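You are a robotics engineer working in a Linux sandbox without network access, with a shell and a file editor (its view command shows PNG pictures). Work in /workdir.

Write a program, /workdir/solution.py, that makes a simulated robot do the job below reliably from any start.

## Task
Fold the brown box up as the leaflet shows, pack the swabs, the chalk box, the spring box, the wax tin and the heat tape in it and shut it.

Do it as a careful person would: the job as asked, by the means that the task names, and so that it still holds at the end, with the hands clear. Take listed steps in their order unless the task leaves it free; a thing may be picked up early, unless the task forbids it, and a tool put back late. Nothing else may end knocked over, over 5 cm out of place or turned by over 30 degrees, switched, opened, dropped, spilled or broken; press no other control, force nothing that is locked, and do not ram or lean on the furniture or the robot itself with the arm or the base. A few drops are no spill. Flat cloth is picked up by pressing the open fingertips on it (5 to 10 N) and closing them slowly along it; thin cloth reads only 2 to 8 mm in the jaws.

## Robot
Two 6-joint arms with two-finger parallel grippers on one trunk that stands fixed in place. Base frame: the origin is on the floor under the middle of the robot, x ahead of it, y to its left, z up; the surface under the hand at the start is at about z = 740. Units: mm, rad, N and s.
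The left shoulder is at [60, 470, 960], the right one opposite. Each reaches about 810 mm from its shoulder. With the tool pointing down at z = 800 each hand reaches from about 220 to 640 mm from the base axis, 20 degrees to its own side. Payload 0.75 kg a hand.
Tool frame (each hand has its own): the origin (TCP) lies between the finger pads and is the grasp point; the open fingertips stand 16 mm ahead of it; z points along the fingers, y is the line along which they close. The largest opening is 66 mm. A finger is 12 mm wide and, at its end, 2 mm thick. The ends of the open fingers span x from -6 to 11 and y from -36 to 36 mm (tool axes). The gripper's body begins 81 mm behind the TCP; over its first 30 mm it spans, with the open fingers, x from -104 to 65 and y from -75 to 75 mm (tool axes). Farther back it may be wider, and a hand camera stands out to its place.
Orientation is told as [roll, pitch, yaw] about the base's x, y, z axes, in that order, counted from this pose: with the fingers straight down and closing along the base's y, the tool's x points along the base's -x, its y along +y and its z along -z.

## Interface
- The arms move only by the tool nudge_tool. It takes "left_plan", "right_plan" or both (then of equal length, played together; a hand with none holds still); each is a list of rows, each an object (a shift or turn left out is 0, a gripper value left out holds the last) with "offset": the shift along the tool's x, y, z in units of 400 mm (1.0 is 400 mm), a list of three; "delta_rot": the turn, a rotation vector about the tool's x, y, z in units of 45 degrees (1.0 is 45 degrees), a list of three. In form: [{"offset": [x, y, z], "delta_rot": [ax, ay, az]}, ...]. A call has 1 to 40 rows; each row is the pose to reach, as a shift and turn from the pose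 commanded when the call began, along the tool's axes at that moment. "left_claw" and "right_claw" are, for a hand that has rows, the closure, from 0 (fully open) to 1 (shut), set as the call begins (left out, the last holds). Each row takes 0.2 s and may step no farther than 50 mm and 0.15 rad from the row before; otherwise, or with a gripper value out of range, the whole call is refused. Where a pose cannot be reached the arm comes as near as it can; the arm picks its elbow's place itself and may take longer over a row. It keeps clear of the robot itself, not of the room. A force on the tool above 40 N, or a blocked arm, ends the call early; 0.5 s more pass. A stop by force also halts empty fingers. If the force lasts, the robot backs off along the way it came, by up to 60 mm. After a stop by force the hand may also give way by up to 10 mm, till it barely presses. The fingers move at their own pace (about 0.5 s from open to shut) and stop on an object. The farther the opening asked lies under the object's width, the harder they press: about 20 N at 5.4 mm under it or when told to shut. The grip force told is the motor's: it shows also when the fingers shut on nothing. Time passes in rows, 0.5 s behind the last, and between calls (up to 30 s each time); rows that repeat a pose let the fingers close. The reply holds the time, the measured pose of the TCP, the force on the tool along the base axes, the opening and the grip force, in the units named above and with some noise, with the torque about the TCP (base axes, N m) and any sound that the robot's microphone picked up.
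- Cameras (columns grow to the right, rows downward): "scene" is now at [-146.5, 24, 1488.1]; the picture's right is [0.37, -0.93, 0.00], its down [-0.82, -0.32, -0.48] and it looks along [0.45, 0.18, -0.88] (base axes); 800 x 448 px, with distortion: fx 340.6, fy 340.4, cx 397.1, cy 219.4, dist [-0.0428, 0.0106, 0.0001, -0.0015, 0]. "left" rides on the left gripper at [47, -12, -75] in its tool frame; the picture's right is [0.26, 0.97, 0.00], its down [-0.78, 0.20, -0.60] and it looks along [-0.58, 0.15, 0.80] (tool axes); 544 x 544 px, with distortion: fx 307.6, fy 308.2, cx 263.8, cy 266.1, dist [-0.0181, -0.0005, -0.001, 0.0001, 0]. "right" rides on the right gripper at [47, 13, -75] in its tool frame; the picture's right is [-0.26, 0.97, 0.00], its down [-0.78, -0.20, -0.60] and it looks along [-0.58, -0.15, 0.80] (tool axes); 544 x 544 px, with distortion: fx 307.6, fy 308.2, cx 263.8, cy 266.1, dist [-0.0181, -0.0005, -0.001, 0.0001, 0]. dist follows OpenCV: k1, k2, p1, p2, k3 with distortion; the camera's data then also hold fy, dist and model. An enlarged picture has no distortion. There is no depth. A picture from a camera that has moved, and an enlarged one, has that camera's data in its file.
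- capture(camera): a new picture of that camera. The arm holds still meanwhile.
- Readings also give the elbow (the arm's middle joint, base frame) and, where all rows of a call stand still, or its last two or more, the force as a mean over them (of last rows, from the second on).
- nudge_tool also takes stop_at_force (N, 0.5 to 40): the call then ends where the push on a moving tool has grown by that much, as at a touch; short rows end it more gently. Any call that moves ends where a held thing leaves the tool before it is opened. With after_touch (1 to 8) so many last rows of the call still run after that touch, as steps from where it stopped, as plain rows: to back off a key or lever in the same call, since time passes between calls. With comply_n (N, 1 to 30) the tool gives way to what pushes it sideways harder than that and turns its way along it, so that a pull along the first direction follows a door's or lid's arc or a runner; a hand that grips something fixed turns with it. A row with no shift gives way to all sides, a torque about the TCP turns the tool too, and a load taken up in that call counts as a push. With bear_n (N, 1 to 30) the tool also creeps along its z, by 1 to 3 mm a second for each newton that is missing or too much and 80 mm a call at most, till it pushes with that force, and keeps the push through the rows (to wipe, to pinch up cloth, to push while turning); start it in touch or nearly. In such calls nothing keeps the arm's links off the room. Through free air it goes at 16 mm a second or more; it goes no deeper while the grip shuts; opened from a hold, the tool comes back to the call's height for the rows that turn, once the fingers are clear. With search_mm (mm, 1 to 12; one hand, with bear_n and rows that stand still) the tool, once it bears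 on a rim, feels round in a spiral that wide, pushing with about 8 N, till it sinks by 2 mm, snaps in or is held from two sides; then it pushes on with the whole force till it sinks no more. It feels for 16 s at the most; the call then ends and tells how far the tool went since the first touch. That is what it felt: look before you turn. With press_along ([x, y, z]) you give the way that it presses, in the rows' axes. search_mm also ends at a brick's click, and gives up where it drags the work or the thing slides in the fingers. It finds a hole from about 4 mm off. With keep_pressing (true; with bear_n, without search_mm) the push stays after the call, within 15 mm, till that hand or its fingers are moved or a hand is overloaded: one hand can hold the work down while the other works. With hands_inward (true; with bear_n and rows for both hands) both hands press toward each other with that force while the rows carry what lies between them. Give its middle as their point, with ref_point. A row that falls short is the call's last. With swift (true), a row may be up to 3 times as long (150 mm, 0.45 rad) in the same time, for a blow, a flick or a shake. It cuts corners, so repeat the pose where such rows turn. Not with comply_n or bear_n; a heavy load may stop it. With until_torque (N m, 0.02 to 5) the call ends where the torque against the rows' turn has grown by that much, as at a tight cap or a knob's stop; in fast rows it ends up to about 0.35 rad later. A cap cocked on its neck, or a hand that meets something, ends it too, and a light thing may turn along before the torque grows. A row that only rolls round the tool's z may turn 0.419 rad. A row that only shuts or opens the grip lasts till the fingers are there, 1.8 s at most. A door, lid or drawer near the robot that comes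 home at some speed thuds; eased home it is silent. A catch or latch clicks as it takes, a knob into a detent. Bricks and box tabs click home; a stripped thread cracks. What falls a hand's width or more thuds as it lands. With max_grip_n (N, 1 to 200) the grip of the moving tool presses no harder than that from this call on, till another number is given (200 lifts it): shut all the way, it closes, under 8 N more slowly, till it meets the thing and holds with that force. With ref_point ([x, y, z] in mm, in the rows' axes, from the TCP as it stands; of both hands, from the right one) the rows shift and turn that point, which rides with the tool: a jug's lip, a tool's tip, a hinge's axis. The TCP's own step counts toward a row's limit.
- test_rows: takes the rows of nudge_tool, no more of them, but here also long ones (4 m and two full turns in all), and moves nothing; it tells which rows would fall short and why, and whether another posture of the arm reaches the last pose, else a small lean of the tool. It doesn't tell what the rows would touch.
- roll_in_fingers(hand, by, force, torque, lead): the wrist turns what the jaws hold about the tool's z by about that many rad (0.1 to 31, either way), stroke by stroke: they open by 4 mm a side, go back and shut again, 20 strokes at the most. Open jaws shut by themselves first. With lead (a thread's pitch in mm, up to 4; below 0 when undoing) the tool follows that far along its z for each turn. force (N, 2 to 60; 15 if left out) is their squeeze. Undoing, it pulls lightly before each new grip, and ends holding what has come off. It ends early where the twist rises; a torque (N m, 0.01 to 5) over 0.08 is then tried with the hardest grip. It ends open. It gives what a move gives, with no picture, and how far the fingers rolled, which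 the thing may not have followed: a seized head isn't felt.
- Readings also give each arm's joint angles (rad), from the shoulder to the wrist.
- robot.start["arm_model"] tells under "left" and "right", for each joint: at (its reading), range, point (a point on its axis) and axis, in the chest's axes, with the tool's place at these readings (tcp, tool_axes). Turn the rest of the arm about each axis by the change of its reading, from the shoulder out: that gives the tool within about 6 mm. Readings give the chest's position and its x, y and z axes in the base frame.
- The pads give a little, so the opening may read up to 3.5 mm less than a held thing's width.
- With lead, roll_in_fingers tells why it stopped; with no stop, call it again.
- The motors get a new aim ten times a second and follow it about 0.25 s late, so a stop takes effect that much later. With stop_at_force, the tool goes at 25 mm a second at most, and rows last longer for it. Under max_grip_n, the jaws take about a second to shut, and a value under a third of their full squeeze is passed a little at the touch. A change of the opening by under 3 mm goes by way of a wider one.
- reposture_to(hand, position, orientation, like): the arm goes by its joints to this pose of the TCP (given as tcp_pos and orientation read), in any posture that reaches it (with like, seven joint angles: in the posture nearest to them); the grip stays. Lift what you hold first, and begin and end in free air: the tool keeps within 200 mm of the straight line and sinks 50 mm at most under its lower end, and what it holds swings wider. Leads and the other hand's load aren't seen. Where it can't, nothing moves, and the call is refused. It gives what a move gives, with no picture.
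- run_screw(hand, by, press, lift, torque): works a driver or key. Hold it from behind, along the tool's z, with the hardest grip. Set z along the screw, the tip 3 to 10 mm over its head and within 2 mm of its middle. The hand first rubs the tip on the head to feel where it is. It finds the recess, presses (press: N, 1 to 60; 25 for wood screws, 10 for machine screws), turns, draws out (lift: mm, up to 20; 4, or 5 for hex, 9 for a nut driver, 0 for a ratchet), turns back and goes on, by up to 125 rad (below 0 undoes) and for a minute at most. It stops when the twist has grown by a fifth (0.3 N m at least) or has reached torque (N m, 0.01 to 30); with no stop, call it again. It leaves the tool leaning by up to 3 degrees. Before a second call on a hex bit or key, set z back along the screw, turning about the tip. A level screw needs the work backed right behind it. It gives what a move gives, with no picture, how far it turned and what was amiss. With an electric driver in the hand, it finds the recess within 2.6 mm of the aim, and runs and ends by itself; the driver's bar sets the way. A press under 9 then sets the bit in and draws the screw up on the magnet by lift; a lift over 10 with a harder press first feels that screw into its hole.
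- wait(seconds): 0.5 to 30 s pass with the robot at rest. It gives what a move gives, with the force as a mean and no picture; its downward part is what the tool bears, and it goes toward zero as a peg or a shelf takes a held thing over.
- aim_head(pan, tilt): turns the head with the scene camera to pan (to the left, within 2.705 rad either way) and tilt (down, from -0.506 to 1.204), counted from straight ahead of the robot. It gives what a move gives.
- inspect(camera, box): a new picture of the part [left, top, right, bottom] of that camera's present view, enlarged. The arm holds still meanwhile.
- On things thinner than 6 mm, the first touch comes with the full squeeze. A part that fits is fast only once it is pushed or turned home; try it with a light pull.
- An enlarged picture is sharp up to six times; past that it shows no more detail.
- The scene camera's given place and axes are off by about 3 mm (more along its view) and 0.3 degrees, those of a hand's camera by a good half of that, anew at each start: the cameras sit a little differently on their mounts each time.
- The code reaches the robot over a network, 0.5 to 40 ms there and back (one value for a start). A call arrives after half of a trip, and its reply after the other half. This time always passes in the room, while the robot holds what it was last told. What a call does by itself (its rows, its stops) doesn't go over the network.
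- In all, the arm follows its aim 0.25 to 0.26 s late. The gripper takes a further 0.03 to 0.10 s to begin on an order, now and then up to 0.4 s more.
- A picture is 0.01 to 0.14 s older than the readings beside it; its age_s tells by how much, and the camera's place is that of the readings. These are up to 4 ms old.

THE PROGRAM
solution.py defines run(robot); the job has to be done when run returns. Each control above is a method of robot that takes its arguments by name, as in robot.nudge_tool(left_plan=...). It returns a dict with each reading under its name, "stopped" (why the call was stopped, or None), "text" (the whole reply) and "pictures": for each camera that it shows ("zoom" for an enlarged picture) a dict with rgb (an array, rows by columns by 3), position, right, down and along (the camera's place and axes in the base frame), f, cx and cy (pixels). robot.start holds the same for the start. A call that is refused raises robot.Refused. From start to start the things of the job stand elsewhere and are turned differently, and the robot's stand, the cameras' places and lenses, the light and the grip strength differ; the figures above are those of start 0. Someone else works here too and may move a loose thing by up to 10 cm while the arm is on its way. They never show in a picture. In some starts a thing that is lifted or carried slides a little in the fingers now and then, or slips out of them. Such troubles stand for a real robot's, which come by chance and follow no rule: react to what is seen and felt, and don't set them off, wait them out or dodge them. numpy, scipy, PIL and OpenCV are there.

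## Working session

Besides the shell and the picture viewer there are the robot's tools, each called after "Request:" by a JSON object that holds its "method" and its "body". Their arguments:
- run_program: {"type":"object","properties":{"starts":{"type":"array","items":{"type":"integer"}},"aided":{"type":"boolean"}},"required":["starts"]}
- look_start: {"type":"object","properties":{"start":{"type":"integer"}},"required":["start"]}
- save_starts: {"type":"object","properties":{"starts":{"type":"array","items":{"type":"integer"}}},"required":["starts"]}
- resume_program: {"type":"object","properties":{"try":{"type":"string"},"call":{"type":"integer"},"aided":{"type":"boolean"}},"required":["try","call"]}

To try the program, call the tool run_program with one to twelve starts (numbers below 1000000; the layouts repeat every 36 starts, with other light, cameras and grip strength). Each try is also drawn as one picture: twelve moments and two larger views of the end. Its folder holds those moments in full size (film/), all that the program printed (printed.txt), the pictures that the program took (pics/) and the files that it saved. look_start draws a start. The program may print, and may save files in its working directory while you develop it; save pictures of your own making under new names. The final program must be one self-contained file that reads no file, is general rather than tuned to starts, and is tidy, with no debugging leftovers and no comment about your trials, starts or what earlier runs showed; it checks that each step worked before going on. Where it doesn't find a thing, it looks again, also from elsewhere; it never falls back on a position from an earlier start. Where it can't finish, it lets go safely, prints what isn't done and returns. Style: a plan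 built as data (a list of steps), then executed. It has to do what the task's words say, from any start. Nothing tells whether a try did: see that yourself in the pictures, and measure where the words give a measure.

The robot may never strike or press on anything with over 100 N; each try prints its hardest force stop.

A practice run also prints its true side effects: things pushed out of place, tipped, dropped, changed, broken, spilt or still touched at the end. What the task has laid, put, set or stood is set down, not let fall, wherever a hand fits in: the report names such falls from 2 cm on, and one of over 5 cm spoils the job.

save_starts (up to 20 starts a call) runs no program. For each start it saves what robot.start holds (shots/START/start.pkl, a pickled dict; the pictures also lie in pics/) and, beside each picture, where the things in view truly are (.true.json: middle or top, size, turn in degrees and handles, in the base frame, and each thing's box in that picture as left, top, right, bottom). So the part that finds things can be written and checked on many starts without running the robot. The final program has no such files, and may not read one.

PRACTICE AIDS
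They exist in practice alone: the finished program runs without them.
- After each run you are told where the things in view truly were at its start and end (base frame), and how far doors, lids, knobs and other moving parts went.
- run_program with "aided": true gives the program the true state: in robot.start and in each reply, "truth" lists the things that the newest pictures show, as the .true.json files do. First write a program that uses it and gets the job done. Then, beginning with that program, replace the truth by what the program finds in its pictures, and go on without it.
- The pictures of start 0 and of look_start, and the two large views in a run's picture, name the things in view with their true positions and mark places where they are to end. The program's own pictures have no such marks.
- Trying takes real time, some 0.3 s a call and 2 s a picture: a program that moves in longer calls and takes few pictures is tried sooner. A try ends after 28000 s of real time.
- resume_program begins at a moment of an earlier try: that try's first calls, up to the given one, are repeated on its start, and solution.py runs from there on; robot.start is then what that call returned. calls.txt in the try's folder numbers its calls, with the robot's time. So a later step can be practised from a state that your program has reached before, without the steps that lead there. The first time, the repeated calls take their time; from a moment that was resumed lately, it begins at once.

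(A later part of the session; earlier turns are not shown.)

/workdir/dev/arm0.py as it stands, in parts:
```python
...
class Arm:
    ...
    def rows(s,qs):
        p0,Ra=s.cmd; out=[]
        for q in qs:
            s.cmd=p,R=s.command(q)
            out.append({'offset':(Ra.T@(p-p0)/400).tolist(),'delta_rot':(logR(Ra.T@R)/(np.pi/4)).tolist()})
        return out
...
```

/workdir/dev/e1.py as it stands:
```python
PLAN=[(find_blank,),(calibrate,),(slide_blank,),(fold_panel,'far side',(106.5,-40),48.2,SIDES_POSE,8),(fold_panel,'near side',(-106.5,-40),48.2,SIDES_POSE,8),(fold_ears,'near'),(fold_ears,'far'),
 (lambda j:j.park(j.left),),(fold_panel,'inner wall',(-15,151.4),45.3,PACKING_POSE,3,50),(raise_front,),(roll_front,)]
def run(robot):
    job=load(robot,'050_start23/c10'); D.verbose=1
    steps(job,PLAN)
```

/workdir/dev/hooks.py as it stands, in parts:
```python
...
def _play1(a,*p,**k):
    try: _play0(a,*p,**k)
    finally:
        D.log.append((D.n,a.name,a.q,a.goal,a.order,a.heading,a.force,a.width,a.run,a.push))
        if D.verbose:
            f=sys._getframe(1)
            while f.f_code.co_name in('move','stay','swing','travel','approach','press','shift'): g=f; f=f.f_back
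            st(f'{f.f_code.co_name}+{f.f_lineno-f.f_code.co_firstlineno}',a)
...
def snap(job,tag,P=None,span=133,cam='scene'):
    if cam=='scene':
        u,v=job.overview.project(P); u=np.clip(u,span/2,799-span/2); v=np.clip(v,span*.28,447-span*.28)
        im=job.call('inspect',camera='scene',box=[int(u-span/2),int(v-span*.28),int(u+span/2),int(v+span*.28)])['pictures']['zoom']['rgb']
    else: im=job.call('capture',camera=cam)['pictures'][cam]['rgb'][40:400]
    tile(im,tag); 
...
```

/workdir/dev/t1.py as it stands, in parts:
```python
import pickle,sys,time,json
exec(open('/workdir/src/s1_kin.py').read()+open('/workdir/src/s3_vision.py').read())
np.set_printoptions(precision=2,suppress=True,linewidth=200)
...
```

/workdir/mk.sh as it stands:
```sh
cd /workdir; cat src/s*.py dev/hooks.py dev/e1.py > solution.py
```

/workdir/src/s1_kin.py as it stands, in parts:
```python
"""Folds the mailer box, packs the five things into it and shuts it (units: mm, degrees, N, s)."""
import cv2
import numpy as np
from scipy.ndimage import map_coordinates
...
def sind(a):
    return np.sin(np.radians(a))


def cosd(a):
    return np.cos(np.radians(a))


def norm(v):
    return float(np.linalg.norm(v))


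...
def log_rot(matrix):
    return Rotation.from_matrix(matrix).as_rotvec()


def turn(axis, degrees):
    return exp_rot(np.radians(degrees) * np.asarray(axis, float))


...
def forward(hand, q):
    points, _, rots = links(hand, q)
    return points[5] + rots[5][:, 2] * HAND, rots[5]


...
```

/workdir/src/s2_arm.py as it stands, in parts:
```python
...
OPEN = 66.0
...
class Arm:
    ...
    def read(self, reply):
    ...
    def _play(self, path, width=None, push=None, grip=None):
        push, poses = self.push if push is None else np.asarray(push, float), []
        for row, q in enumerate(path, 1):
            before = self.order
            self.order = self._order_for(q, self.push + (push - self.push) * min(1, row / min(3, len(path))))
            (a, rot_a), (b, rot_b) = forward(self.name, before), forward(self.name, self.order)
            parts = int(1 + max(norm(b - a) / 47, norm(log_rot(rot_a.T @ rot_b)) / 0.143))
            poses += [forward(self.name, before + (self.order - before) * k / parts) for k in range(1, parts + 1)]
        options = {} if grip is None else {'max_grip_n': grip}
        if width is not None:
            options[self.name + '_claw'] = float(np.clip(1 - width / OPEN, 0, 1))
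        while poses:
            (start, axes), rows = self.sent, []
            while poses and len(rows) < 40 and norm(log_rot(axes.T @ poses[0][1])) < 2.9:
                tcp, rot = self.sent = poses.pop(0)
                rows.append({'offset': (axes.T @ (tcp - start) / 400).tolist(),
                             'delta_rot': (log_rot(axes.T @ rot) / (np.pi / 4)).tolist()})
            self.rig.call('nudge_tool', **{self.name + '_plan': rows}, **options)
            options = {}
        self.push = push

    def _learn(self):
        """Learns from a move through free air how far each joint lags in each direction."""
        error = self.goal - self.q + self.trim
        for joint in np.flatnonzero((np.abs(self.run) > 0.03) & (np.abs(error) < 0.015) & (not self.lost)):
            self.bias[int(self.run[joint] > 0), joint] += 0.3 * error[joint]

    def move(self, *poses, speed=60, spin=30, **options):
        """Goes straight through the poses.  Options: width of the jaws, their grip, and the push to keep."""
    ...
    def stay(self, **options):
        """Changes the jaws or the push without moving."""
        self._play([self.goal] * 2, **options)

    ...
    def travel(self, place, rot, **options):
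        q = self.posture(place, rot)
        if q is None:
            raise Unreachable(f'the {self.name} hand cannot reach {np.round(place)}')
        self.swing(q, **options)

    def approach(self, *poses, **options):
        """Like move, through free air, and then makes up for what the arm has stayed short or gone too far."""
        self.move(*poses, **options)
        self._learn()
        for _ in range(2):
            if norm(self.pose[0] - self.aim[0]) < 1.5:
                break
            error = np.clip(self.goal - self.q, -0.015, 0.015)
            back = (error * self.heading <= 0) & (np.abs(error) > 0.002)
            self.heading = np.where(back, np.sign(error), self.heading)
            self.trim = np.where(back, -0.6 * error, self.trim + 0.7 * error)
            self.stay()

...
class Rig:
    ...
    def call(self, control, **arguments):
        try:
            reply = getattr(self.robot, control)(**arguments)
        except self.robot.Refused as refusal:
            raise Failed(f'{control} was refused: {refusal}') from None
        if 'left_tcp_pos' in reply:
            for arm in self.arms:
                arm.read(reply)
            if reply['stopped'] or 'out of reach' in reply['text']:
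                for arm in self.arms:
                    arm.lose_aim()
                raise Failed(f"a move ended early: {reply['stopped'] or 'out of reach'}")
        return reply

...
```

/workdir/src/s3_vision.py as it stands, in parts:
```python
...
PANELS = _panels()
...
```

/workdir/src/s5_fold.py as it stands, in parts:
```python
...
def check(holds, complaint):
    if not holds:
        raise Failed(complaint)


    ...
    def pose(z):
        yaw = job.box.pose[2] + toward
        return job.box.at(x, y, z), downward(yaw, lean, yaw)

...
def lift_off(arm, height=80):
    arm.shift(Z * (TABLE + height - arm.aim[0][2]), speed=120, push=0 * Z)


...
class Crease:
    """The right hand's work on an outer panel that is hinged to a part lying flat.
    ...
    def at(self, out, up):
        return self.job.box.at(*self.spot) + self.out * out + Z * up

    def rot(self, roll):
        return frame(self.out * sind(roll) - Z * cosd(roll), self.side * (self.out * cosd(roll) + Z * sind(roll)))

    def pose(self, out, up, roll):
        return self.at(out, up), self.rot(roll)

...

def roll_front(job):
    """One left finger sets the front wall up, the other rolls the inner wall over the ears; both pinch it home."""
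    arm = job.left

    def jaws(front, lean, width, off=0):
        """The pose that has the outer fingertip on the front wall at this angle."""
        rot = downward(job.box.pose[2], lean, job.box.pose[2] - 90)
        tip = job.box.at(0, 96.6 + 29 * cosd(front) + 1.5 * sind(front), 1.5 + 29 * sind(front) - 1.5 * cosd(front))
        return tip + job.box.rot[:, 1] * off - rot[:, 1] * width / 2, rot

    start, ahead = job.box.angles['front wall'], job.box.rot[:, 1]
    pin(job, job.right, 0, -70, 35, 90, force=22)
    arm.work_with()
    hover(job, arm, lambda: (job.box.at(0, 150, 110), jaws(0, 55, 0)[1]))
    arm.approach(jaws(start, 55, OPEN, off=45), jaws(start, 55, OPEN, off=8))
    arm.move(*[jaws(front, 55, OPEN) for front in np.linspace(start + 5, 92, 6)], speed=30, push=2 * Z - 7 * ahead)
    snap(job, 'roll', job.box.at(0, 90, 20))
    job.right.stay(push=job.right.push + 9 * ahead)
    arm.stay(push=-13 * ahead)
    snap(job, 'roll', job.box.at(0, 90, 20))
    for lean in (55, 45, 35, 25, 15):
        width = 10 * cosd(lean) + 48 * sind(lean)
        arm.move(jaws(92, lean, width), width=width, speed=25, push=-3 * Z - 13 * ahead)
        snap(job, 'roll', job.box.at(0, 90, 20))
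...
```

View /workdir/runs/051_start23/snaps0.jpg

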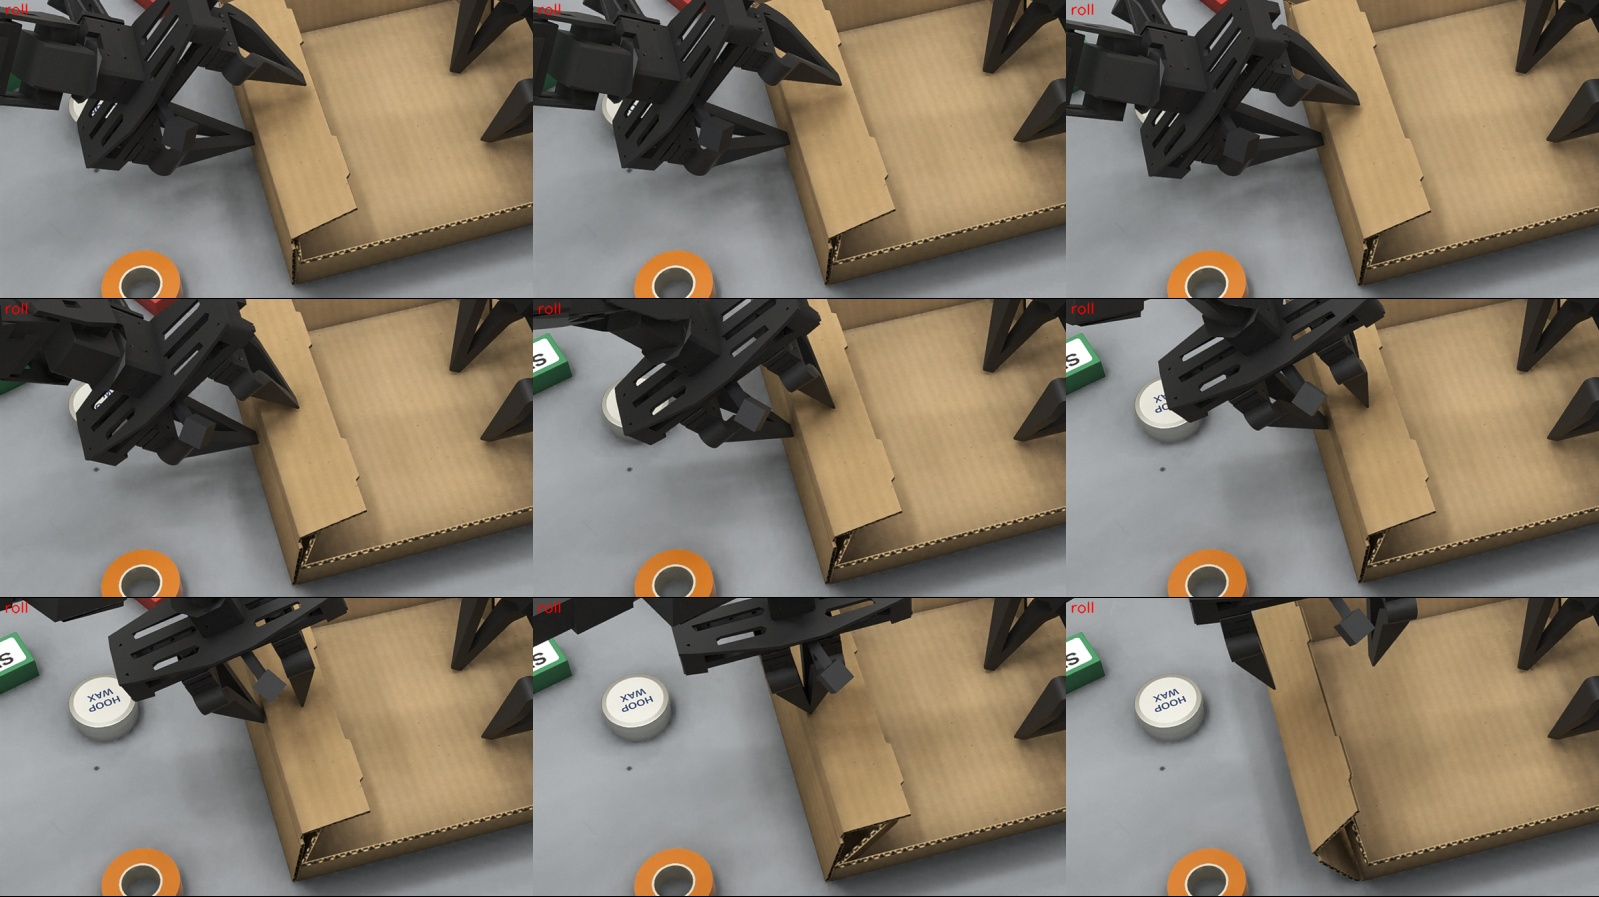

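```bash
cd /workdir && python3 - <<'E'
p='src/s2_arm.py'; s=open(p).read()
s=s.replace('''        """Like move, through free air, and then makes up for what the arm has stayed short or gone too far."""
        self.move(*poses, **options)
        self._learn()
        for _ in range(2):''','''        """Like move, but through free air and to the millimetre."""
        self.move(*poses, **options)
        self._learn()
        self.settle()

    def settle(self):
        """Makes up for what the arm has stayed short or gone too far."""
        for _ in range(2):''')
open(p,'w').write(s)
p='src/s5_fold.py'; s=open(p).read()
a=s.index("    arm.move(*[jaws(front, 55, OPEN)")
s=s[:a]+'''    arm.move(*[jaws(front, 55, OPEN) for front in np.linspace(start + 5, 87, 6)], speed=30, push=Z - 6 * ahead)
    arm.settle()
    snap(job, 'roll', job.box.at(0, 90, 20))
    for lean in (55, 45, 35, 25, 15, 7):
        width = 10 * cosd(lean) + 44 * sind(lean)
        arm.move(jaws(88, lean, width), width=width - 2, speed=25, push=-2 * Z - 4 * ahead)
        snap(job, 'roll', job.box.at(0, 90, 20))
    arm.move(jaws(90, 0, 10), width=0, push=-8 * Z - 4 * ahead)
    snap(job, 'roll', job.box.at(0, 90, 20))
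    arm.stay(width=OPEN, push=0 * Z)
    lift_off(arm, 100)
    snap(job, 'roll', job.box.at(0, 90, 20))
    lift_off(job.right)
'''
open(p,'w').write(s)
E
sh mk.sh; python3 dev/dry.py 23 v | grep -E "FAILED|dry"
```

```text
dry ok 50 s 4 views
```

Request:
{"method": "resume_program", "body": {"try": "050_start23", "call": 238, "aided": true}}

```text
start 23: the program ran to its end; ended at 441 s after 33 calls; force stops 0; side effects: none; picture: runs/052_start23/film.png
truly, at the start (base frame, mm): brown box middle [437.0, -215.0, 741.0], turned -172.0 degrees; swabs middle [480.0, 182.0, 750.0], turned 115.0 degrees; brown box inside top [438.0, -217.0, 743.0], turned -172.0 degrees; chalk box middle [384.0, 276.0, 749.0], turned -116.0 degrees; spring box middle [562.0, 44.0, 750.0], turned -142.0 degrees; wax tin middle [440.0, 73.0, 750.0], turned 112.0 degrees; heat tape middle [288.0, 33.0, 749.0], turned 78.0 degrees; brown box right front ear middle [290.0, -113.0, 741.0], turned to -0.0 degrees (shut 90.0, open 0.0); brown box front wall middle [420.0, -96.0, 741.0], turned to -0.0 degrees (shut 90.0, open 0.0); brown box wall top middle [416.0, -69.0, 741.0], turned to -0.0 degrees (shut 90.0, open 0.0); brown box right side middle [308.0, -234.0, 741.0], turned to 0.0 degrees (shut 90.0, open 0.0); brown box inner wall middle [412.0, -42.0, 741.0], turned to 0.0 degrees (shut 90.0, open 0.0); brown box left front ear middle [549.0, -75.0, 741.0], turned to -0.0 degrees (shut 90.0, open 0.0); brown box right back ear middle [326.0, -353.0, 741.0], turned to 0.0 degrees (shut 90.0, open 0.0); brown box back wall middle [455.0, -335.0, 741.0], turned to -0.0 degrees (shut 90.0, open 0.0); brown box left side middle [567.0, -196.0, 741.0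], turned to 0.0 degrees (shut 90.0, open 0.0)
truly, at the end (base frame, mm): brown box middle [395.0, -119.0, 741.0], turned -173.0 degrees; swabs middle [480.0, 182.0, 750.0], turned 115.0 degrees; brown box inside top [396.0, -120.0, 743.0], turned -173.0 degrees; chalk box middle [384.0, 276.0, 749.0], turned -116.0 degrees; spring box middle [562.0, 44.0, 750.0], turned -142.0 degrees; wax tin middle [438.0, 88.0, 750.0], turned 107.0 degrees; heat tape middle [282.0, 67.0, 749.0], turned 76.0 degrees; brown box inner wall middle [380.0, -2.0, 803.0], turned to 74.5 degrees (shut 90.0, open 0.0); brown box wall top middle [379.0, 10.0, 781.0], turned to 0.7 degrees (shut 90.0, open 0.0); brown box back wall middle [411.0, -238.0, 741.0], turned to 0.0 degrees (shut 90.0, open 0.0); brown box front wall middle [381.0, -7.0, 760.0], turned to 50.2 degrees (shut 90.0, open 0.0); brown box right back ear middle [324.0, -227.0, 769.0], turned to 78.7 degrees (shut 90.0, open 0.0); brown box left back ear middle [492.0, -206.0, 770.0], turned to 77.1 degrees (shut 90.0, open 0.0); brown box left front ear middle [464.0, -10.0, 770.0], turned to 79.2 degrees (shut 90.0, open 0.0); brown box right front ear middle [301.0, -31.0, 770.0], turned to 79.6 degrees (shut 90.0, open 0.0); brown box right side middle [286.0, -133.0, 765.0], turned to 80.6 degrees (shut 90.0, open 0.0)
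truly, parts that move: brown box right front ear turns from 90 (shut) to 0 (open) degrees: -0 at the start, -0 to 92.7 on the way, 79.6 at the end; brown box front wall turns from 90 (shut) to 0 (open) degrees: -0 at the start, -0 to 91 on the way, 50.2 at the end; brown box wall top turns from 90 (shut) to 0 (open) degrees: -0 at the start, -0 to 10.6 on the way, 0.7 at the end; brown box right side turns from 90 (shut) to 0 (open) degrees: 0 at the start, 0 to 80.6 on the way, 80.6 at the end; brown box inner wall turns from 90 (shut) to 0 (open) degrees: 0 at the start, 0 to 114.6 on the way, 74.5 at the end; brown box left front ear turns from 90 (shut) to 0 (open) degrees: -0 at the start, -0 to 95.2 on the way, 79.2 at the end; brown box right back ear turns from 90 (shut) to 0 (open) degrees: 0 at the start, 0 to 78.7 on the way, 78.7 at the end; brown box back wall turns from 90 (shut) to 0 (open) degrees: -0 at the start, -0 to 0.2 on the way, 0 at the end
239 406 hover+3 r e [0.2 1.2 1.3] z81.3 w 65.5 F [11  4 -5] B395,-115,741,8 t0 nS=78 fS=77 FW=32 nF=80 fF=77 nB=79 fB=77
241 406 track [ 388.7 -114.     8.1] fw=33(1) iw=74(1) ns=81(2) nfe=80(2) nbe=80(2) fs=78(1) ffe=78(1) fbe=77(2) [387   8] [42 26] | B395,-115,741,8 t0 
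242 409 pin+8 r e [-1.9  0.6 -1.1] z8.7 w 65.5 F [-7 -3  5] B395,-115,741,8 t0 
243 410 settle+9 r e [ 1.2  0.9 -0.4] z9.5 w 65.5 F [-8 -2  3] B395,-115,741,8 t0 
244 411 settle+9 r e [ 1.2  0.9 -0.2] z9.6 w 65.5 F [ 4  2 -9] B395,-115,741,8 t0 
245 413 pin+8 r e [ 0.2 -0.4  0.9] z5.7 w 65.5 F [ 0 -2 24] B395,-115,741,8 t0 
246 417 hover+3 l e [-0.5  0.7  1.3] z111.3 w 65.9 F [1 1 4] B395,-115,741,8 t0 IW=74
248 417 track [ 388.1 -117.8    8. ] fw=33(0) iw=74(1) ns=81(2) nfe=80(2) nbe=80(2) fs=78(1) ffe=77(1) fbe=78(2) [337   9] [103   4] | B395,-115,741,8 t0 
249 420 roll_front+14 l e [-0.5  1.1 -0.1] z42.5 w 65.9 F [-6  7  5] B395,-115,741,8 t0 
250 423 roll_front+15 l e [-2.8 -1.4 -0.3] z57.1 w 65.9 F [-8 15  5] B395,-115,741,8 t0 FW=89 IW=72 nF=89 fF=92
251 424 settle+9 l e [-2.4 -1.8 -0.3] z57.1 w 65.9 F [-5 12  3] B395,-115,741,8 t0 
252 425 settle+9 l e [-2.2 -1.8 -0.4] z57.0 w 65.9 F [1 3 1] B395,-115,741,8 t0 
254 426 roll_front+20 l e [-1.4 -1.4  0.9] z48.5 w 40.2 F [0 1 4] B396,-116,741,8 t0 
256 428 roll_front+20 l e [-0.6 -1.7  4.3] z48.2 w 36.7 F [-1  5 -5] B396,-116,741,8 t0 FW=91 WT=3 IW=77 nF=93 fF=95
258 430 roll_front+20 l e [ 1.9 -2.6  6.8] z46.8 w 32.0 F [-8 15 10] B397,-117,741,7 t0 IW=87 fF=93
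260 432 roll_front+20 l e [ 2.8 -3.5 10.7] z47.0 w 27.7 F [-12  22  13] B397,-117,741,7 t0 fS=79 WT=5 IW=93
262 433 roll_front+20 l e [ 3.3 -5.  12.2] z45.3 w 23.8 F [-11  20  12] B397,-117,741,7 t0 WT=3 IW=108 nF=90 fF=90
264 435 roll_front+20 l e [ 3.4 -6.7 13.2] z44.6 w 21.8 F [-10  18  10] B398,-117,741,7 t0 fS=82 WT=6 IW=112
266 436 roll_front+22 l e [ 3.7 -7.6 13.1] z43.6 w 20.3 F [-8 14 16] B398,-117,741,7 t0 WT=11 IW=115
268 437 roll_front+24 l e [-1.3 -5.9  1.8] z32.3 w 65.9 F [-9 11  1] B398,-117,741,7 t0 FW=88 WT=6
269 439 lift_off+1 l e [ 0.3 -3.2  5.1] z105.1 w 65.9 F [ 2 -3 -6] B398,-117,741,7 t0 fS=80 FW=51 WT=1 IW=74 nF=80 fF=80
271 441 lift_off+1 r e [-2.3 -0.8 -7.3] z72.7 w 65.5 F [ 0  0 -8] B395,-119,741,7 t0 nS=81
CHECKPOINT c11 271 441 B395,-119,741,7 t0 nS=81 FW=50 IW=74 nF=80 fF=79 nB=79 fB=77
```

View /workdir/runs/052_start23/snaps0.jpg

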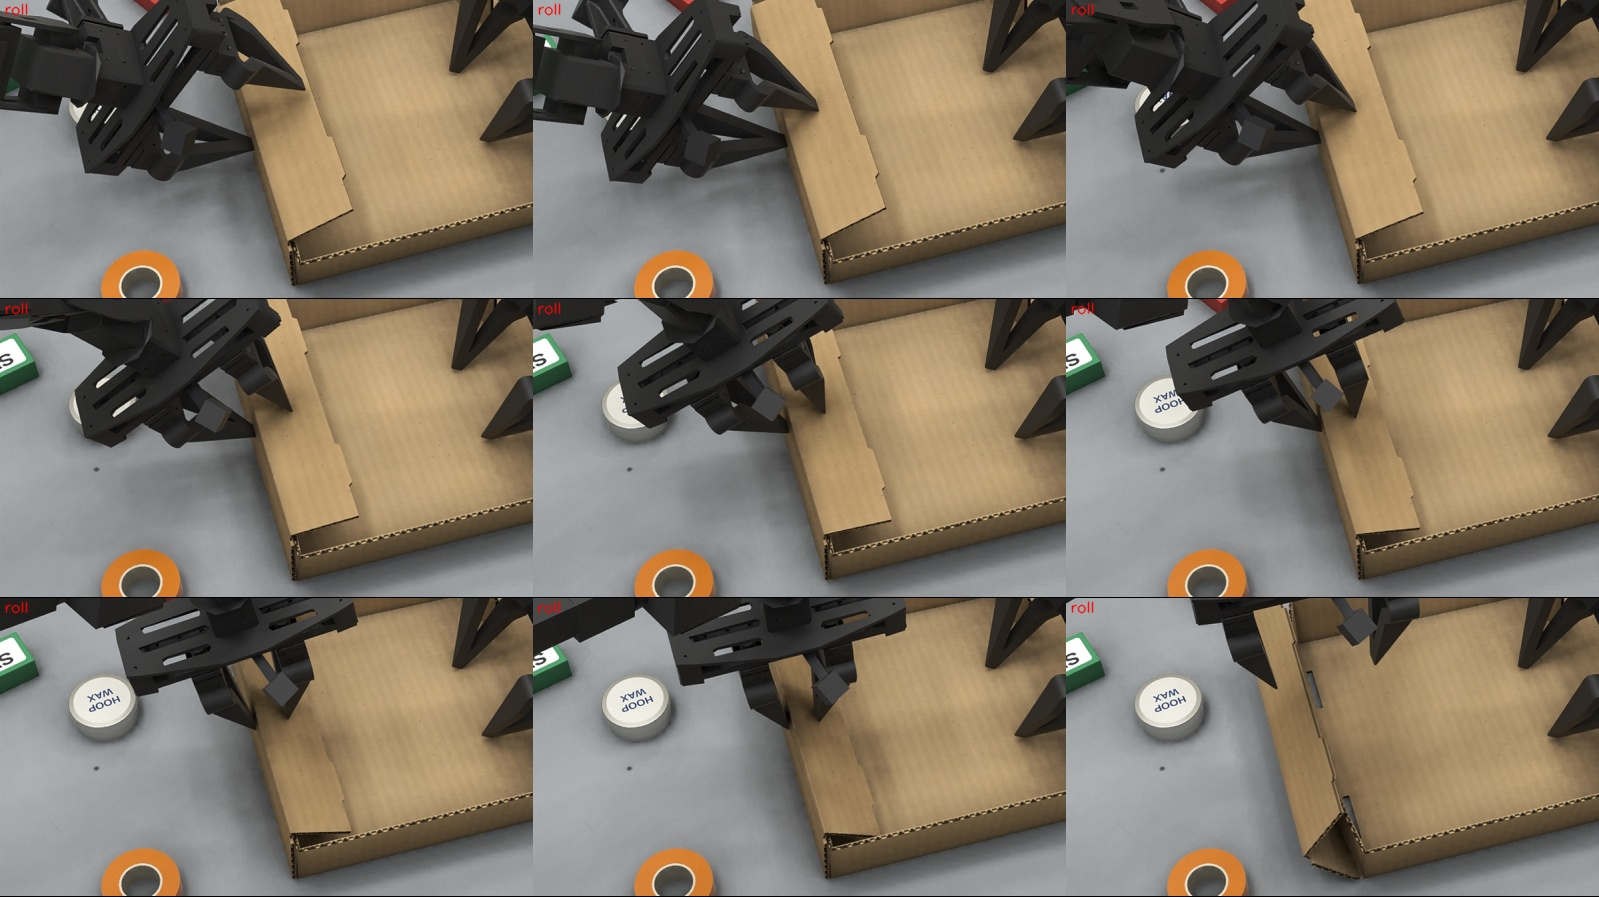

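```bash
cd /workdir && python3 - <<'E'
p='src/s5_fold.py'; s=open(p).read()
s=s.replace('''def roll_front(job):''','''def hold_side(job, side):
    """The right hand takes a side wall between its jaws and holds it upright."""
    crease, arm = Crease(job, f'{side} side', (PANELS[f'{side} side'][1][0], -35), 48.2), job.right
    arm.travel(*crease.pose(3, 85, 0), width=36)
    arm.approach(crease.pose(0, 26, 0))
    arm.move(crease.pose(-1.5, 26, 6), width=0)
    check(arm.width > 1, f'the {side} side is not between the jaws')


def roll_front(job):''')
s=s.replace("96.6 + 29 * cosd(front) + 1.5 * sind(front), 1.5 + 29 * sind(front)","96.6 + 22 * cosd(front) + 1.5 * sind(front), 1.5 + 22 * sind(front)")
a=s.index("    arm.approach(jaws(start, 55")
s=s[:a]+'''    arm.approach(jaws(start + 5, 58, OPEN, off=55), jaws(start + 5, 58, OPEN, off=10))
    arm.move(*[jaws(front, 58, OPEN) for front in np.linspace(start + 12, 86, 6)], speed=30, push=Z - 7 * ahead)
    arm.settle()
    snap(job, 'roll', job.box.at(0, 90, 20))

    def roll(*leans):
        for lean in leans:
            width = 8 * cosd(lean) + 60 * sind(lean)
            arm.move(jaws(88, lean, width), width=width - 1, speed=25, push=-5 * Z - 2 * ahead)
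            snap(job, 'roll', job.box.at(0, 90, 20))

    roll(55, 46)
    lift_off(job.right)
    hold_side(job, 'far')
    job.right.stay(width=36)
    lift_off(job.right)
    hold_side(job, 'near')
    snap(job, 'roll', job.box.at(0, 40, 20), 180)
    roll(35, 25, 12)
    arm.move(jaws(90, 0, 10), width=0, push=-12 * Z - 2 * ahead)
    snap(job, 'roll', job.box.at(0, 90, 20))
    arm.stay(width=OPEN, push=0 * Z)
    lift_off(arm, 100)
    snap(job, 'roll', job.box.at(0, 90, 20))
    job.right.stay(width=36)
    lift_off(job.right)
'''
open(p,'w').write(s)
p='dev/hooks.py'; s=open(p).read()
s=s.replace("'approach','press'","'approach','settle','press'")
open(p,'w').write(s)
E
sh mk.sh; python3 dev/dry.py 23 v | grep -E "FAILED|dry"
```

```text
dry ok 67 s 4 viewsDRY hands ['roll+3', 'roll_front+32', 'steps+3'] 23.85264350064797
DRY hands ['steps+3', 'run+2', '<module>+28'] 23.85264350064797
DRY hands ['roll+3', 'roll_front+32', 'steps+3'] 9.878630877354329
DRY hands ['steps+3', 'run+2', '<module>+28'] 9.878630877354329
DRY hands ['roll_front+33', 'steps+3', 'run+2'] 7.280181559092302
DRY hands ['run+2', '<module>+28'] 7.280181559092302
DRY hands ['roll_front+35', 'steps+3', 'run+2'] 7.280181559092302
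DRY hands ['shift+2', 'lift_off+1', 'roll_front+36'] 12.095038421694554
DRY hands ['run+2', '<module>+28'] 12.095038421694554
DRY hands ['roll_front+38', 'steps+3', 'run+2'] 12.095038421694554
DRY hands ['shift+2', 'lift_off+1', 'roll_front+39'] 5.664622730094577
```

```bash
cd /workdir && python3 - <<'E'
p='src/s5_fold.py'; s=open(p).read()
a=s.index("    crease, arm = Crease(job, f'{side} side', (PANELS"); b=s.index("    check(arm.width > 1, f'the {side} side is not")
s=s[:a]+'''    crease, arm = Crease(job, f'{side} side', (PANELS[f'{side} side'][1][0], -45), 48.2), job.right

    def pose(out, up, roll):
        return crease.at(out, up), turn(job.box.rot[:, 0], 20) @ crease.rot(roll)

    arm.travel(*pose(3, 85, 0), width=36)
    arm.approach(pose(0, 26, 0))
    arm.move(pose(-1.5, 26, 6), width=0)
'''+s[b:]
open(p,'w').write(s)
E
sh mk.sh; python3 dev/dry.py 23 v 2>&1 | grep -E "FAILED|dry|DRY|Error"
```

```text
dry ok 66 s 4 views
```

Request:
{"method": "resume_program", "body": {"try": "050_start23", "call": 238, "aided": true}}

```text
start 23: the program ran to its end; ended at 428 s after 19 calls; force stops 0; side effects: kit box is still touched; kit box front is still touched; kit box inner is still touched; picture: runs/053_start23/film.png
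truly, at the start (base frame, mm): brown box middle [437.0, -215.0, 741.0], turned -172.0 degrees; swabs middle [480.0, 182.0, 750.0], turned 115.0 degrees; brown box inside top [438.0, -217.0, 743.0], turned -172.0 degrees; chalk box middle [384.0, 276.0, 749.0], turned -116.0 degrees; spring box middle [562.0, 44.0, 750.0], turned -142.0 degrees; wax tin middle [440.0, 73.0, 750.0], turned 112.0 degrees; heat tape middle [288.0, 33.0, 749.0], turned 78.0 degrees; brown box right front ear middle [290.0, -113.0, 741.0], turned to -0.0 degrees (shut 90.0, open 0.0); brown box front wall middle [420.0, -96.0, 741.0], turned to -0.0 degrees (shut 90.0, open 0.0); brown box wall top middle [416.0, -69.0, 741.0], turned to -0.0 degrees (shut 90.0, open 0.0); brown box right side middle [308.0, -234.0, 741.0], turned to 0.0 degrees (shut 90.0, open 0.0); brown box inner wall middle [412.0, -42.0, 741.0], turned to 0.0 degrees (shut 90.0, open 0.0); brown box left front ear middle [549.0, -75.0, 741.0], turned to -0.0 degrees (shut 90.0, open 0.0); brown box right back ear middle [326.0, -353.0, 741.0], turned to 0.0 degrees (shut 90.0, open 0.0); brown box back wall middle [455.0, -335.0, 741.0], turned to -0.0 degrees (shut 90.0, open 0.0); brown box left side middle [567.0, -196.0, 741.0], turned to 0.0 degrees (shut 90.0, open 0.0)
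truly, at the end (base frame, mm): brown box middle [396.0, -116.0, 741.0], turned -172.0 degrees; swabs middle [480.0, 182.0, 750.0], turned 115.0 degrees; brown box inside top [396.0, -118.0, 743.0], turned -172.0 degrees; chalk box middle [384.0, 276.0, 749.0], turned -116.0 degrees; spring box middle [562.0, 44.0, 750.0], turned -142.0 degrees; wax tin middle [438.0, 88.0, 750.0], turned 107.0 degrees; heat tape middle [282.0, 67.0, 749.0], turned 76.0 degrees; brown box wall top middle [383.0, -18.0, 793.0], turned to 2.1 degrees (shut 90.0, open 0.0); brown box inner wall middle [386.0, -41.0, 800.0], turned to 81.5 degrees (shut 90.0, open 0.0); brown box front wall middle [383.0, -19.0, 766.0], turned to 87.7 degrees (shut 90.0, open 0.0); brown box back wall middle [412.0, -236.0, 742.0], turned to 0.1 degrees (shut 90.0, open 0.0); brown box right front ear middle [301.0, -34.0, 771.0], turned to 89.0 degrees (shut 90.0, open 0.0); brown box left front ear middle [466.0, -12.0, 771.0], turned to 89.2 degrees (shut 90.0, open 0.0); brown box right back ear middle [324.0, -225.0, 771.0], turned to 78.7 degrees (shut 90.0, open 0.0); brown box left back ear middle [495.0, -203.0, 771.0], turned to 77.1 degrees (shut 90.0, open 0.0); brown box right side middle [285.0, -131.0, 765.0], turned to 77.1 degrees (shut 90.0, open 0.0)
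truly, parts that move: brown box right front ear turns from 90 (shut) to 0 (open) degrees: -0 at the start, -0 to 89.2 on the way, 89 at the end; brown box front wall turns from 90 (shut) to 0 (open) degrees: -0 at the start, -0 to 88.4 on the way, 87.7 at the end; brown box wall top turns from 90 (shut) to 0 (open) degrees: -0 at the start, -0 to 2.1 on the way, 2.1 at the end; brown box right side turns from 90 (shut) to 0 (open) degrees: 0 at the start, 0 to 78.4 on the way, 77.1 at the end; brown box inner wall turns from 90 (shut) to 0 (open) degrees: 0 at the start, 0 to 81.5 on the way, 81.5 at the end; brown box left front ear turns from 90 (shut) to 0 (open) degrees: -0 at the start, -0 to 91.4 on the way, 89.2 at the end; brown box right back ear turns from 90 (shut) to 0 (open) degrees: 0 at the start, 0 to 78.7 on the way, 78.7 at the end; brown box back wall turns from 90 (shut) to 0 (open) degrees: -0 at the start, -0 to 0.1 on the way, 0.1 at the end
239 406 hover+3 r e [0.2 1.2 1.3] z81.3 w 65.5 F [11  4 -5] B395,-115,741,8 t0 nS=78 fS=77 FW=32 nF=80 fF=77 nB=79 fB=77
241 406 track [ 388.8 -114.     8.1] fw=33(1) iw=74(1) ns=81(2) nfe=80(2) nbe=80(2) fs=78(1) ffe=78(1) fbe=77(2) [387   8] [42 26] | B395,-115,741,8 t0 
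242 410 pin+8 r e [-0.6  0.8 -1.8] z8.1 w 65.5 F [-4 -2  4] B395,-115,741,8 t0 
243 411 pin+8 r e [ 0.6  2.  -1.2] z8.7 w 65.5 F [ 5  3 -8] B395,-115,741,8 t0 
244 412 pin+8 r e [2.  1.6 0.7] z10.6 w 65.5 F [ 9  4 -8] B395,-115,741,8 t0 
245 413 pin+8 r e [-0.5 -0.4  0.9] z5.8 w 65.5 F [-1 -2 21] B395,-115,741,8 t0 
246 417 hover+3 l e [-0.7  0.8  1. ] z111.0 w 65.9 F [2 0 3] B395,-115,741,8 t0 IW=74
248 417 track [ 388.2 -117.6    8. ] fw=33(0) iw=75(1) ns=81(2) nfe=80(2) nbe=80(2) fs=78(1) ffe=77(1) fbe=78(2) [335   9] [102   5] | B395,-115,741,8 t0 
249 421 roll_front+14 l e [-1.3  0.6 -0.2] z41.4 w 65.9 F [-6  7  4] B395,-115,741,8 t0 
250 423 roll_front+15 l e [-2.3 -1.3  0.4] z51.8 w 65.9 F [-9 16  5] B395,-115,741,8 t0 FW=87 nF=89 fF=90
251 424 roll_front+16 l e [-2.1 -1.8  0.5] z51.8 w 65.9 F [-6 13  4] B395,-115,741,8 t0 
252 425 roll_front+16 l e [-1.9 -2.2  0.2] z51.6 w 65.9 F [-5 11  2] B395,-116,741,8 t0 IW=73 fF=91
254 427 roll+3 l e [-1.2 -0.2 -2.4] z43.0 w 52.6 F [-3  6  6] B396,-116,741,8 t0 WT=2 IW=79 fF=89
!! 256 stopped in row 5 (left hand): the held thing left the tool; the commanded pose is now the  []
256 428 roll+3 l e [0. 0. 0.] z44.6 w 48.0 F [ 0 -1  1] B396,-116,741,8 t0 IW=82
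FAILED 10 roll_front a move ended early: stopped in row 5 (left hand): the held thing left the tool; the commanded pose is now the measured one
CHECKPOINT fail 257 428 B396,-116,741,8 t0 nS=77 FW=88 WT=2 IW=82 nF=89 fF=89 nB=79 fB=77
```

```bash
cd /workdir && tail -4 runs/053_start23/calls.txt | cut -c1-400; ls runs/053_start23; python3 - <<'E'
G={'__name__':'sol'}; exec(open('/workdir/solution.py').read(),G)
for r in ('053_start23/fail','049_start23/fail'):
    j=G['load'](None,r); print(j.right.force,j.left.force,[ (l[0],l[1],l[6]) for l in G['D'].log[-12:] if l[1]=='right'])
E
```

```text
254 426.6 s nudge_tool
255 426.6 s inspect
256 428.0 s nudge_tool
257 428.0 s inspect
calls.txt
fail.pkl
film
film.png
pics
printed.txt
snaps0.jpg
solution.py
[-1.2 -2.7  3.5] [ 0.3 -0.9  0.6] [(239, 'right', array([10.9,  4.4, -4.9])), (242, 'right', array([-4.1, -2.2,  3.9])), (243, 'right', array([ 5.2,  3.4, -7.6])), (244, 'right', array([ 9.2,  4.4, -7.8])), (245, 'right', array([-1.3, -1.8, 21.3]))]
[ 1.1 -1.8  3.8] [ 2.6 -1.7  1.2] [(267, 'right', array([-7.6, -8.8, 23.4])), (268, 'right', array([ 5.4, 13.6, 28. ])), (269, 'right', array([ 3.6,  8.7, 20.6])), (271, 'right', array([ -8.5, -12.3,   3.4])), (272, 'right', array([-12.3, -19.2,  -1.5])), (275, 'right', array([10.4,  4. , -5. ])), (278, 'right', array([-4.3, -3.5,  5.3])), (279, 'right', array([ 8.7,  2.9, -7.3])), (280, 'right', array([ 1.2, -2.7, 21.9]))]
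```

```bash
cd /workdir && python3 - <<'E'
p='src/s2_arm.py'; s=open(p).read()
a=s.index("        while poses:"); b=s.index("    def _learn")
s=s[:a]+'''        self._send(poses, **options)
        self.push = push

    def _send(self, poses, **options):
        """Plays poses of the TCP as rows.  Goes on where the jaws lose a thing: the caller checks their width."""
        while poses:
            (start, axes), rows = self.sent, []
            for tcp, rot in poses[:40]:
                if norm(log_rot(axes.T @ rot)) > 2.9:
                    break
                self.sent = tcp, rot
                rows.append({'offset': (axes.T @ (tcp - start) / 400).tolist(),
                             'delta_rot': (log_rot(axes.T @ rot) / (np.pi / 4)).tolist()})
            stop = self.rig.call('nudge_tool', **{self.name + '_plan': rows}, **options)['stopped']
            poses, options = poses[len(rows) if not stop else self._restore(stop, len(poses)):], {}

    def _restore(self, stop, count):
        """Gives the other arm back the aim that a stop took from it; returns how many rows are done."""
        for arm in self.rig.arms:
            if arm is not self:
                arm._send([forward(arm.name, arm.order)] * 2)
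        row = re.search(r'row (\\d+)', stop)
        return max(0, min(int(row[1]) if row else count, count) - 2)

'''+s[b:]
s=s.replace('''            if reply['stopped'] or 'out of reach' in reply['text']:''','''            if 'left the tool' in (reply['stopped'] or ''):
                for arm in self.arms:
                    arm.sent, arm.lost = arm.told, True
            elif reply['stopped'] or 'out of reach' in reply['text']:''')
open(p,'w').write(s)
p='src/s1_kin.py'; s=open(p).read()
s=s.replace("import cv2\n","import re\n\nimport cv2\n",1)
open(p,'w').write(s)
p='src/s5_fold.py'; s=open(p).read()
s=s.replace("push=-5 * Z - 2 * ahead)","push=(lean - 58) / 5 * Z - 5 * ahead)")
open(p,'w').write(s)
E
sh mk.sh; python3 dev/dry.py 23 v 2>&1 | grep -E "FAILED|dry|DRY|Error"
```

```text
dry ok 66 s 4 views
```

Request:
{"method": "resume_program", "body": {"try": "050_start23", "call": 238, "aided": true}}

```text
start 23: the program ran to its end; ended at 458 s after 44 calls; force stops 0; side effects: none; picture: runs/054_start23/film.png
truly, at the start (base frame, mm): brown box middle [437.0, -215.0, 741.0], turned -172.0 degrees; swabs middle [480.0, 182.0, 750.0], turned 115.0 degrees; brown box inside top [438.0, -217.0, 743.0], turned -172.0 degrees; chalk box middle [384.0, 276.0, 749.0], turned -116.0 degrees; spring box middle [562.0, 44.0, 750.0], turned -142.0 degrees; wax tin middle [440.0, 73.0, 750.0], turned 112.0 degrees; heat tape middle [288.0, 33.0, 749.0], turned 78.0 degrees; brown box right front ear middle [290.0, -113.0, 741.0], turned to -0.0 degrees (shut 90.0, open 0.0); brown box front wall middle [420.0, -96.0, 741.0], turned to -0.0 degrees (shut 90.0, open 0.0); brown box wall top middle [416.0, -69.0, 741.0], turned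 to -0.0 degrees (shut 90.0, open 0.0); brown box right side middle [308.0, -234.0, 741.0], turned to 0.0 degrees (shut 90.0, open 0.0); brown box inner wall middle [412.0, -42.0, 741.0], turned to 0.0 degrees (shut 90.0, open 0.0); brown box left front ear middle [549.0, -75.0, 741.0], turned to -0.0 degrees (shut 90.0, open 0.0); brown box right back ear middle [326.0, -353.0, 741.0], turned to 0.0 degrees (shut 90.0, open 0.0); brown box back wall middle [455.0, -335.0, 741.0], turned to -0.0 degrees (shut 90.0, open 0.0); brown box left side middle [567.0, -196.0, 741.0], turned to 0.0 degrees (shut 90.0, open 0.0)
truly, at the end (base frame, mm): brown box middle [396.0, -132.0, 741.0], turned -169.0 degrees; swabs middle [480.0, 182.0, 750.0], turned 115.0 degrees; brown box inside top [396.0, -133.0, 743.0], turned -169.0 degrees; chalk box middle [384.0, 276.0, 749.0], turned -116.0 degrees; spring box middle [562.0, 44.0, 750.0], turned -142.0 degrees; wax tin middle [438.0, 88.0, 750.0], turned 107.0 degrees; heat tape middle [282.0, 67.0, 749.0], turned 76.0 degrees; brown box inner wall middle [374.0, -17.0, 802.0], turned to 77.8 degrees (shut 90.0, open 0.0); brown box right side middle [288.0, -153.0, 765.0], turned to 80.7 degrees (shut 90.0, open 0.0); brown box wall top middle [371.0, -4.0, 781.0], turned to 1.3 degrees (shut 90.0, open 0.0); brown box front wall middle [375.0, -22.0, 760.0], turned to 50.3 degrees (shut 90.0, open 0.0); brown box right back ear middle [332.0, -244.0, 769.0], turned to 78.6 degrees (shut 90.0, open 0.0); brown box left front ear middle [458.0, -19.0, 770.0], turned to 79.4 degrees (shut 90.0, open 0.0); brown box right front ear middle [297.0, -51.0, 770.0], turned to 79.7 degrees (shut 90.0, open 0.0); brown box back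 wall middle [419.0, -250.0, 742.0], turned to 0.0 degrees (shut 90.0, open 0.0); brown box left side middle [504.0, -110.0, 765.0], turned to 80.3 degrees (shut 90.0, open 0.0)
truly, parts that move: brown box right front ear turns from 90 (shut) to 0 (open) degrees: -0 at the start, -0 to 92.1 on the way, 79.7 at the end; brown box front wall turns from 90 (shut) to 0 (open) degrees: -0 at the start, -0 to 90.9 on the way, 50.3 at the end; brown box wall top turns from 90 (shut) to 0 (open) degrees: -0 at the start, -0.7 to 10 on the way, 1.3 at the end; brown box right side turns from 90 (shut) to 0 (open) degrees: 0 at the start, 0 to 92 on the way, 80.7 at the end; brown box inner wall turns from 90 (shut) to 0 (open) degrees: 0 at the start, 0 to 139.9 on the way, 77.8 at the end; brown box left front ear turns from 90 (shut) to 0 (open) degrees: -0 at the start, -0 to 95 on the way, 79.4 at the end; brown box right back ear turns from 90 (shut) to 0 (open) degrees: 0 at the start, 0 to 78.7 on the way, 78.6 at the end; brown box back wall turns from 90 (shut) to 0 (open) degrees: -0 at the start, -0 to 0.2 on the way, 0 at the end
1  1.5] z52.9 w 65.9 F [-8 16  5] B395,-115,741,8 t0 FW=89 IW=72 nF=89 fF=93
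250 423 roll_front+16 l e [-2.1 -2.6  1.6] z52.9 w 65.9 F [2 3 2] B395,-115,741,8 t0 nF=91 fF=95
251 424 roll_front+16 l e [-2.1 -2.6  1.5] z52.8 w 65.9 F [0 4 5] B395,-115,741,8 t0 
253 425 roll+3 l e [-1.6 -1.3 -0.5] z44.9 w 53.0 F [-4  9  1] B395,-115,741,8 t0 
255 427 roll+3 l e [-0.8 -1.3  3.3] z44.2 w 48.0 F [-3  6  1] B395,-115,741,8 t0 WT=3 IW=78
257 429 lift_off+1 r e [-1.8 -1.3 -8.2] z71.8 w 65.5 F [-1  0 -7] B393,-133,741,8 t0 FW=75 IW=90 nF=86 fF=85
258 431 hold_side+7 r e [-2.1  1.1 -0.7] z84.3 w 35.5 F [-14  -7   1] B393,-134,741,8 t0 FW=72 IW=91
259 433 hold_side+8 r e [0.2 1.8 0.3] z26.3 w 35.5 F [3 1 4] B393,-135,741,8 t0 FW=70 nF=84 fF=84
260 434 hold_side+8 r e [-1.6  0.5 -3. ] z23.0 w 35.5 F [-2 -2  3] B393,-135,741,8 t0 
261 435 hold_side+8 r e [-1.5 -0.1 -0.8] z25.2 w 35.5 F [15  8 -5] B393,-136,741,8 t0 
262 436 hold_side+9 r e [ 0.3  0.2 -0.2] z25.8 w 2.3 F [14  6  0] B396,-136,742,9 t0 fS=92 FW=66 IW=93 fF=89
263 437 roll_front+28 r e [1.3 1.3 0.7] z26.7 w 36.3 F [ 9  6 -6] B396,-137,741,9 t0 fS=81 fF=84
264 439 lift_off+1 r e [0.6 0.6 0.4] z80.4 w 36.3 F [ 2  1 -6] B396,-137,741,9 t0 
265 441 hold_side+7 r e [ 1.9 -0.2  0.9] z85.9 w 36.3 F [ 8  7 -4] B396,-138,741,9 t0 
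266 443 hold_side+8 r e [ 1.9  0.7 -1.2] z24.8 w 36.3 F [1 0 4] B397,-138,741,9 t0 
267 444 hold_side+8 r e [-0.9 -0.3 -1.1] z24.9 w 36.3 F [ 7  5 -6] B397,-138,741,9 t0 
268 445 hold_side+9 r e [-0.6 -0.7 -1. ] z25.0 w 2.3 F [-8 -6  3] B398,-139,742,9 t0 nS=92 FW=63 nF=89
270 447 roll+3 l e [ -3.4 -11.6   9.3] z44.5 w 40.6 F [-5  7  9] B398,-139,741,9 t0 FW=72 IW=100 fF=93
272 449 roll+3 l e [ -3.3 -12.3   9.4] z39.7 w 32.4 F [-6  9 12] B398,-139,741,9 t0 fS=90 FW=74 WT=6 IW=116 fF=91
274 450 roll+3 l e [ -2.9 -18.   17. ] z42.5 w 27.3 F [-4  7 17] B398,-138,741,9 t0 FW=76 WT=-1 IW=122
276 452 roll_front+33 l e [ -3.3 -20.8  20.7] z44.2 w 28.5 F [-9 10 20] B397,-137,741,9 t0 FW=77 WT=2 fF=93
278 453 roll_front+35 l e [-5.8 -6.7 -2.3] z21.2 w 65.9 F [  9 -16   2] B397,-135,742,10 t0 FW=90 WT=10 IW=140 fF=90
279 455 lift_off+1 l e [ 1.  -0.6  0.7] z100.7 w 65.5 F [ 2 -4 -7] B396,-132,742,11 t0 fS=80 FW=50 WT=1 IW=78 fF=79
281 456 roll_front+38 r e [ 0.4  1.8 -0.7] z25.3 w 36.3 F [-3 -2  4] B396,-132,741,11 t0 nS=81 nF=80
282 458 lift_off+1 r e [-0.5  0.4 -2.7] z77.3 w 36.3 F [-1 -1 -8] B396,-132,741,11 t0 
CHECKPOINT c11 282 458 B396,-132,741,11 t0 nS=81 fS=80 FW=50 IW=78 nF=80 fF=79 nB=79
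```

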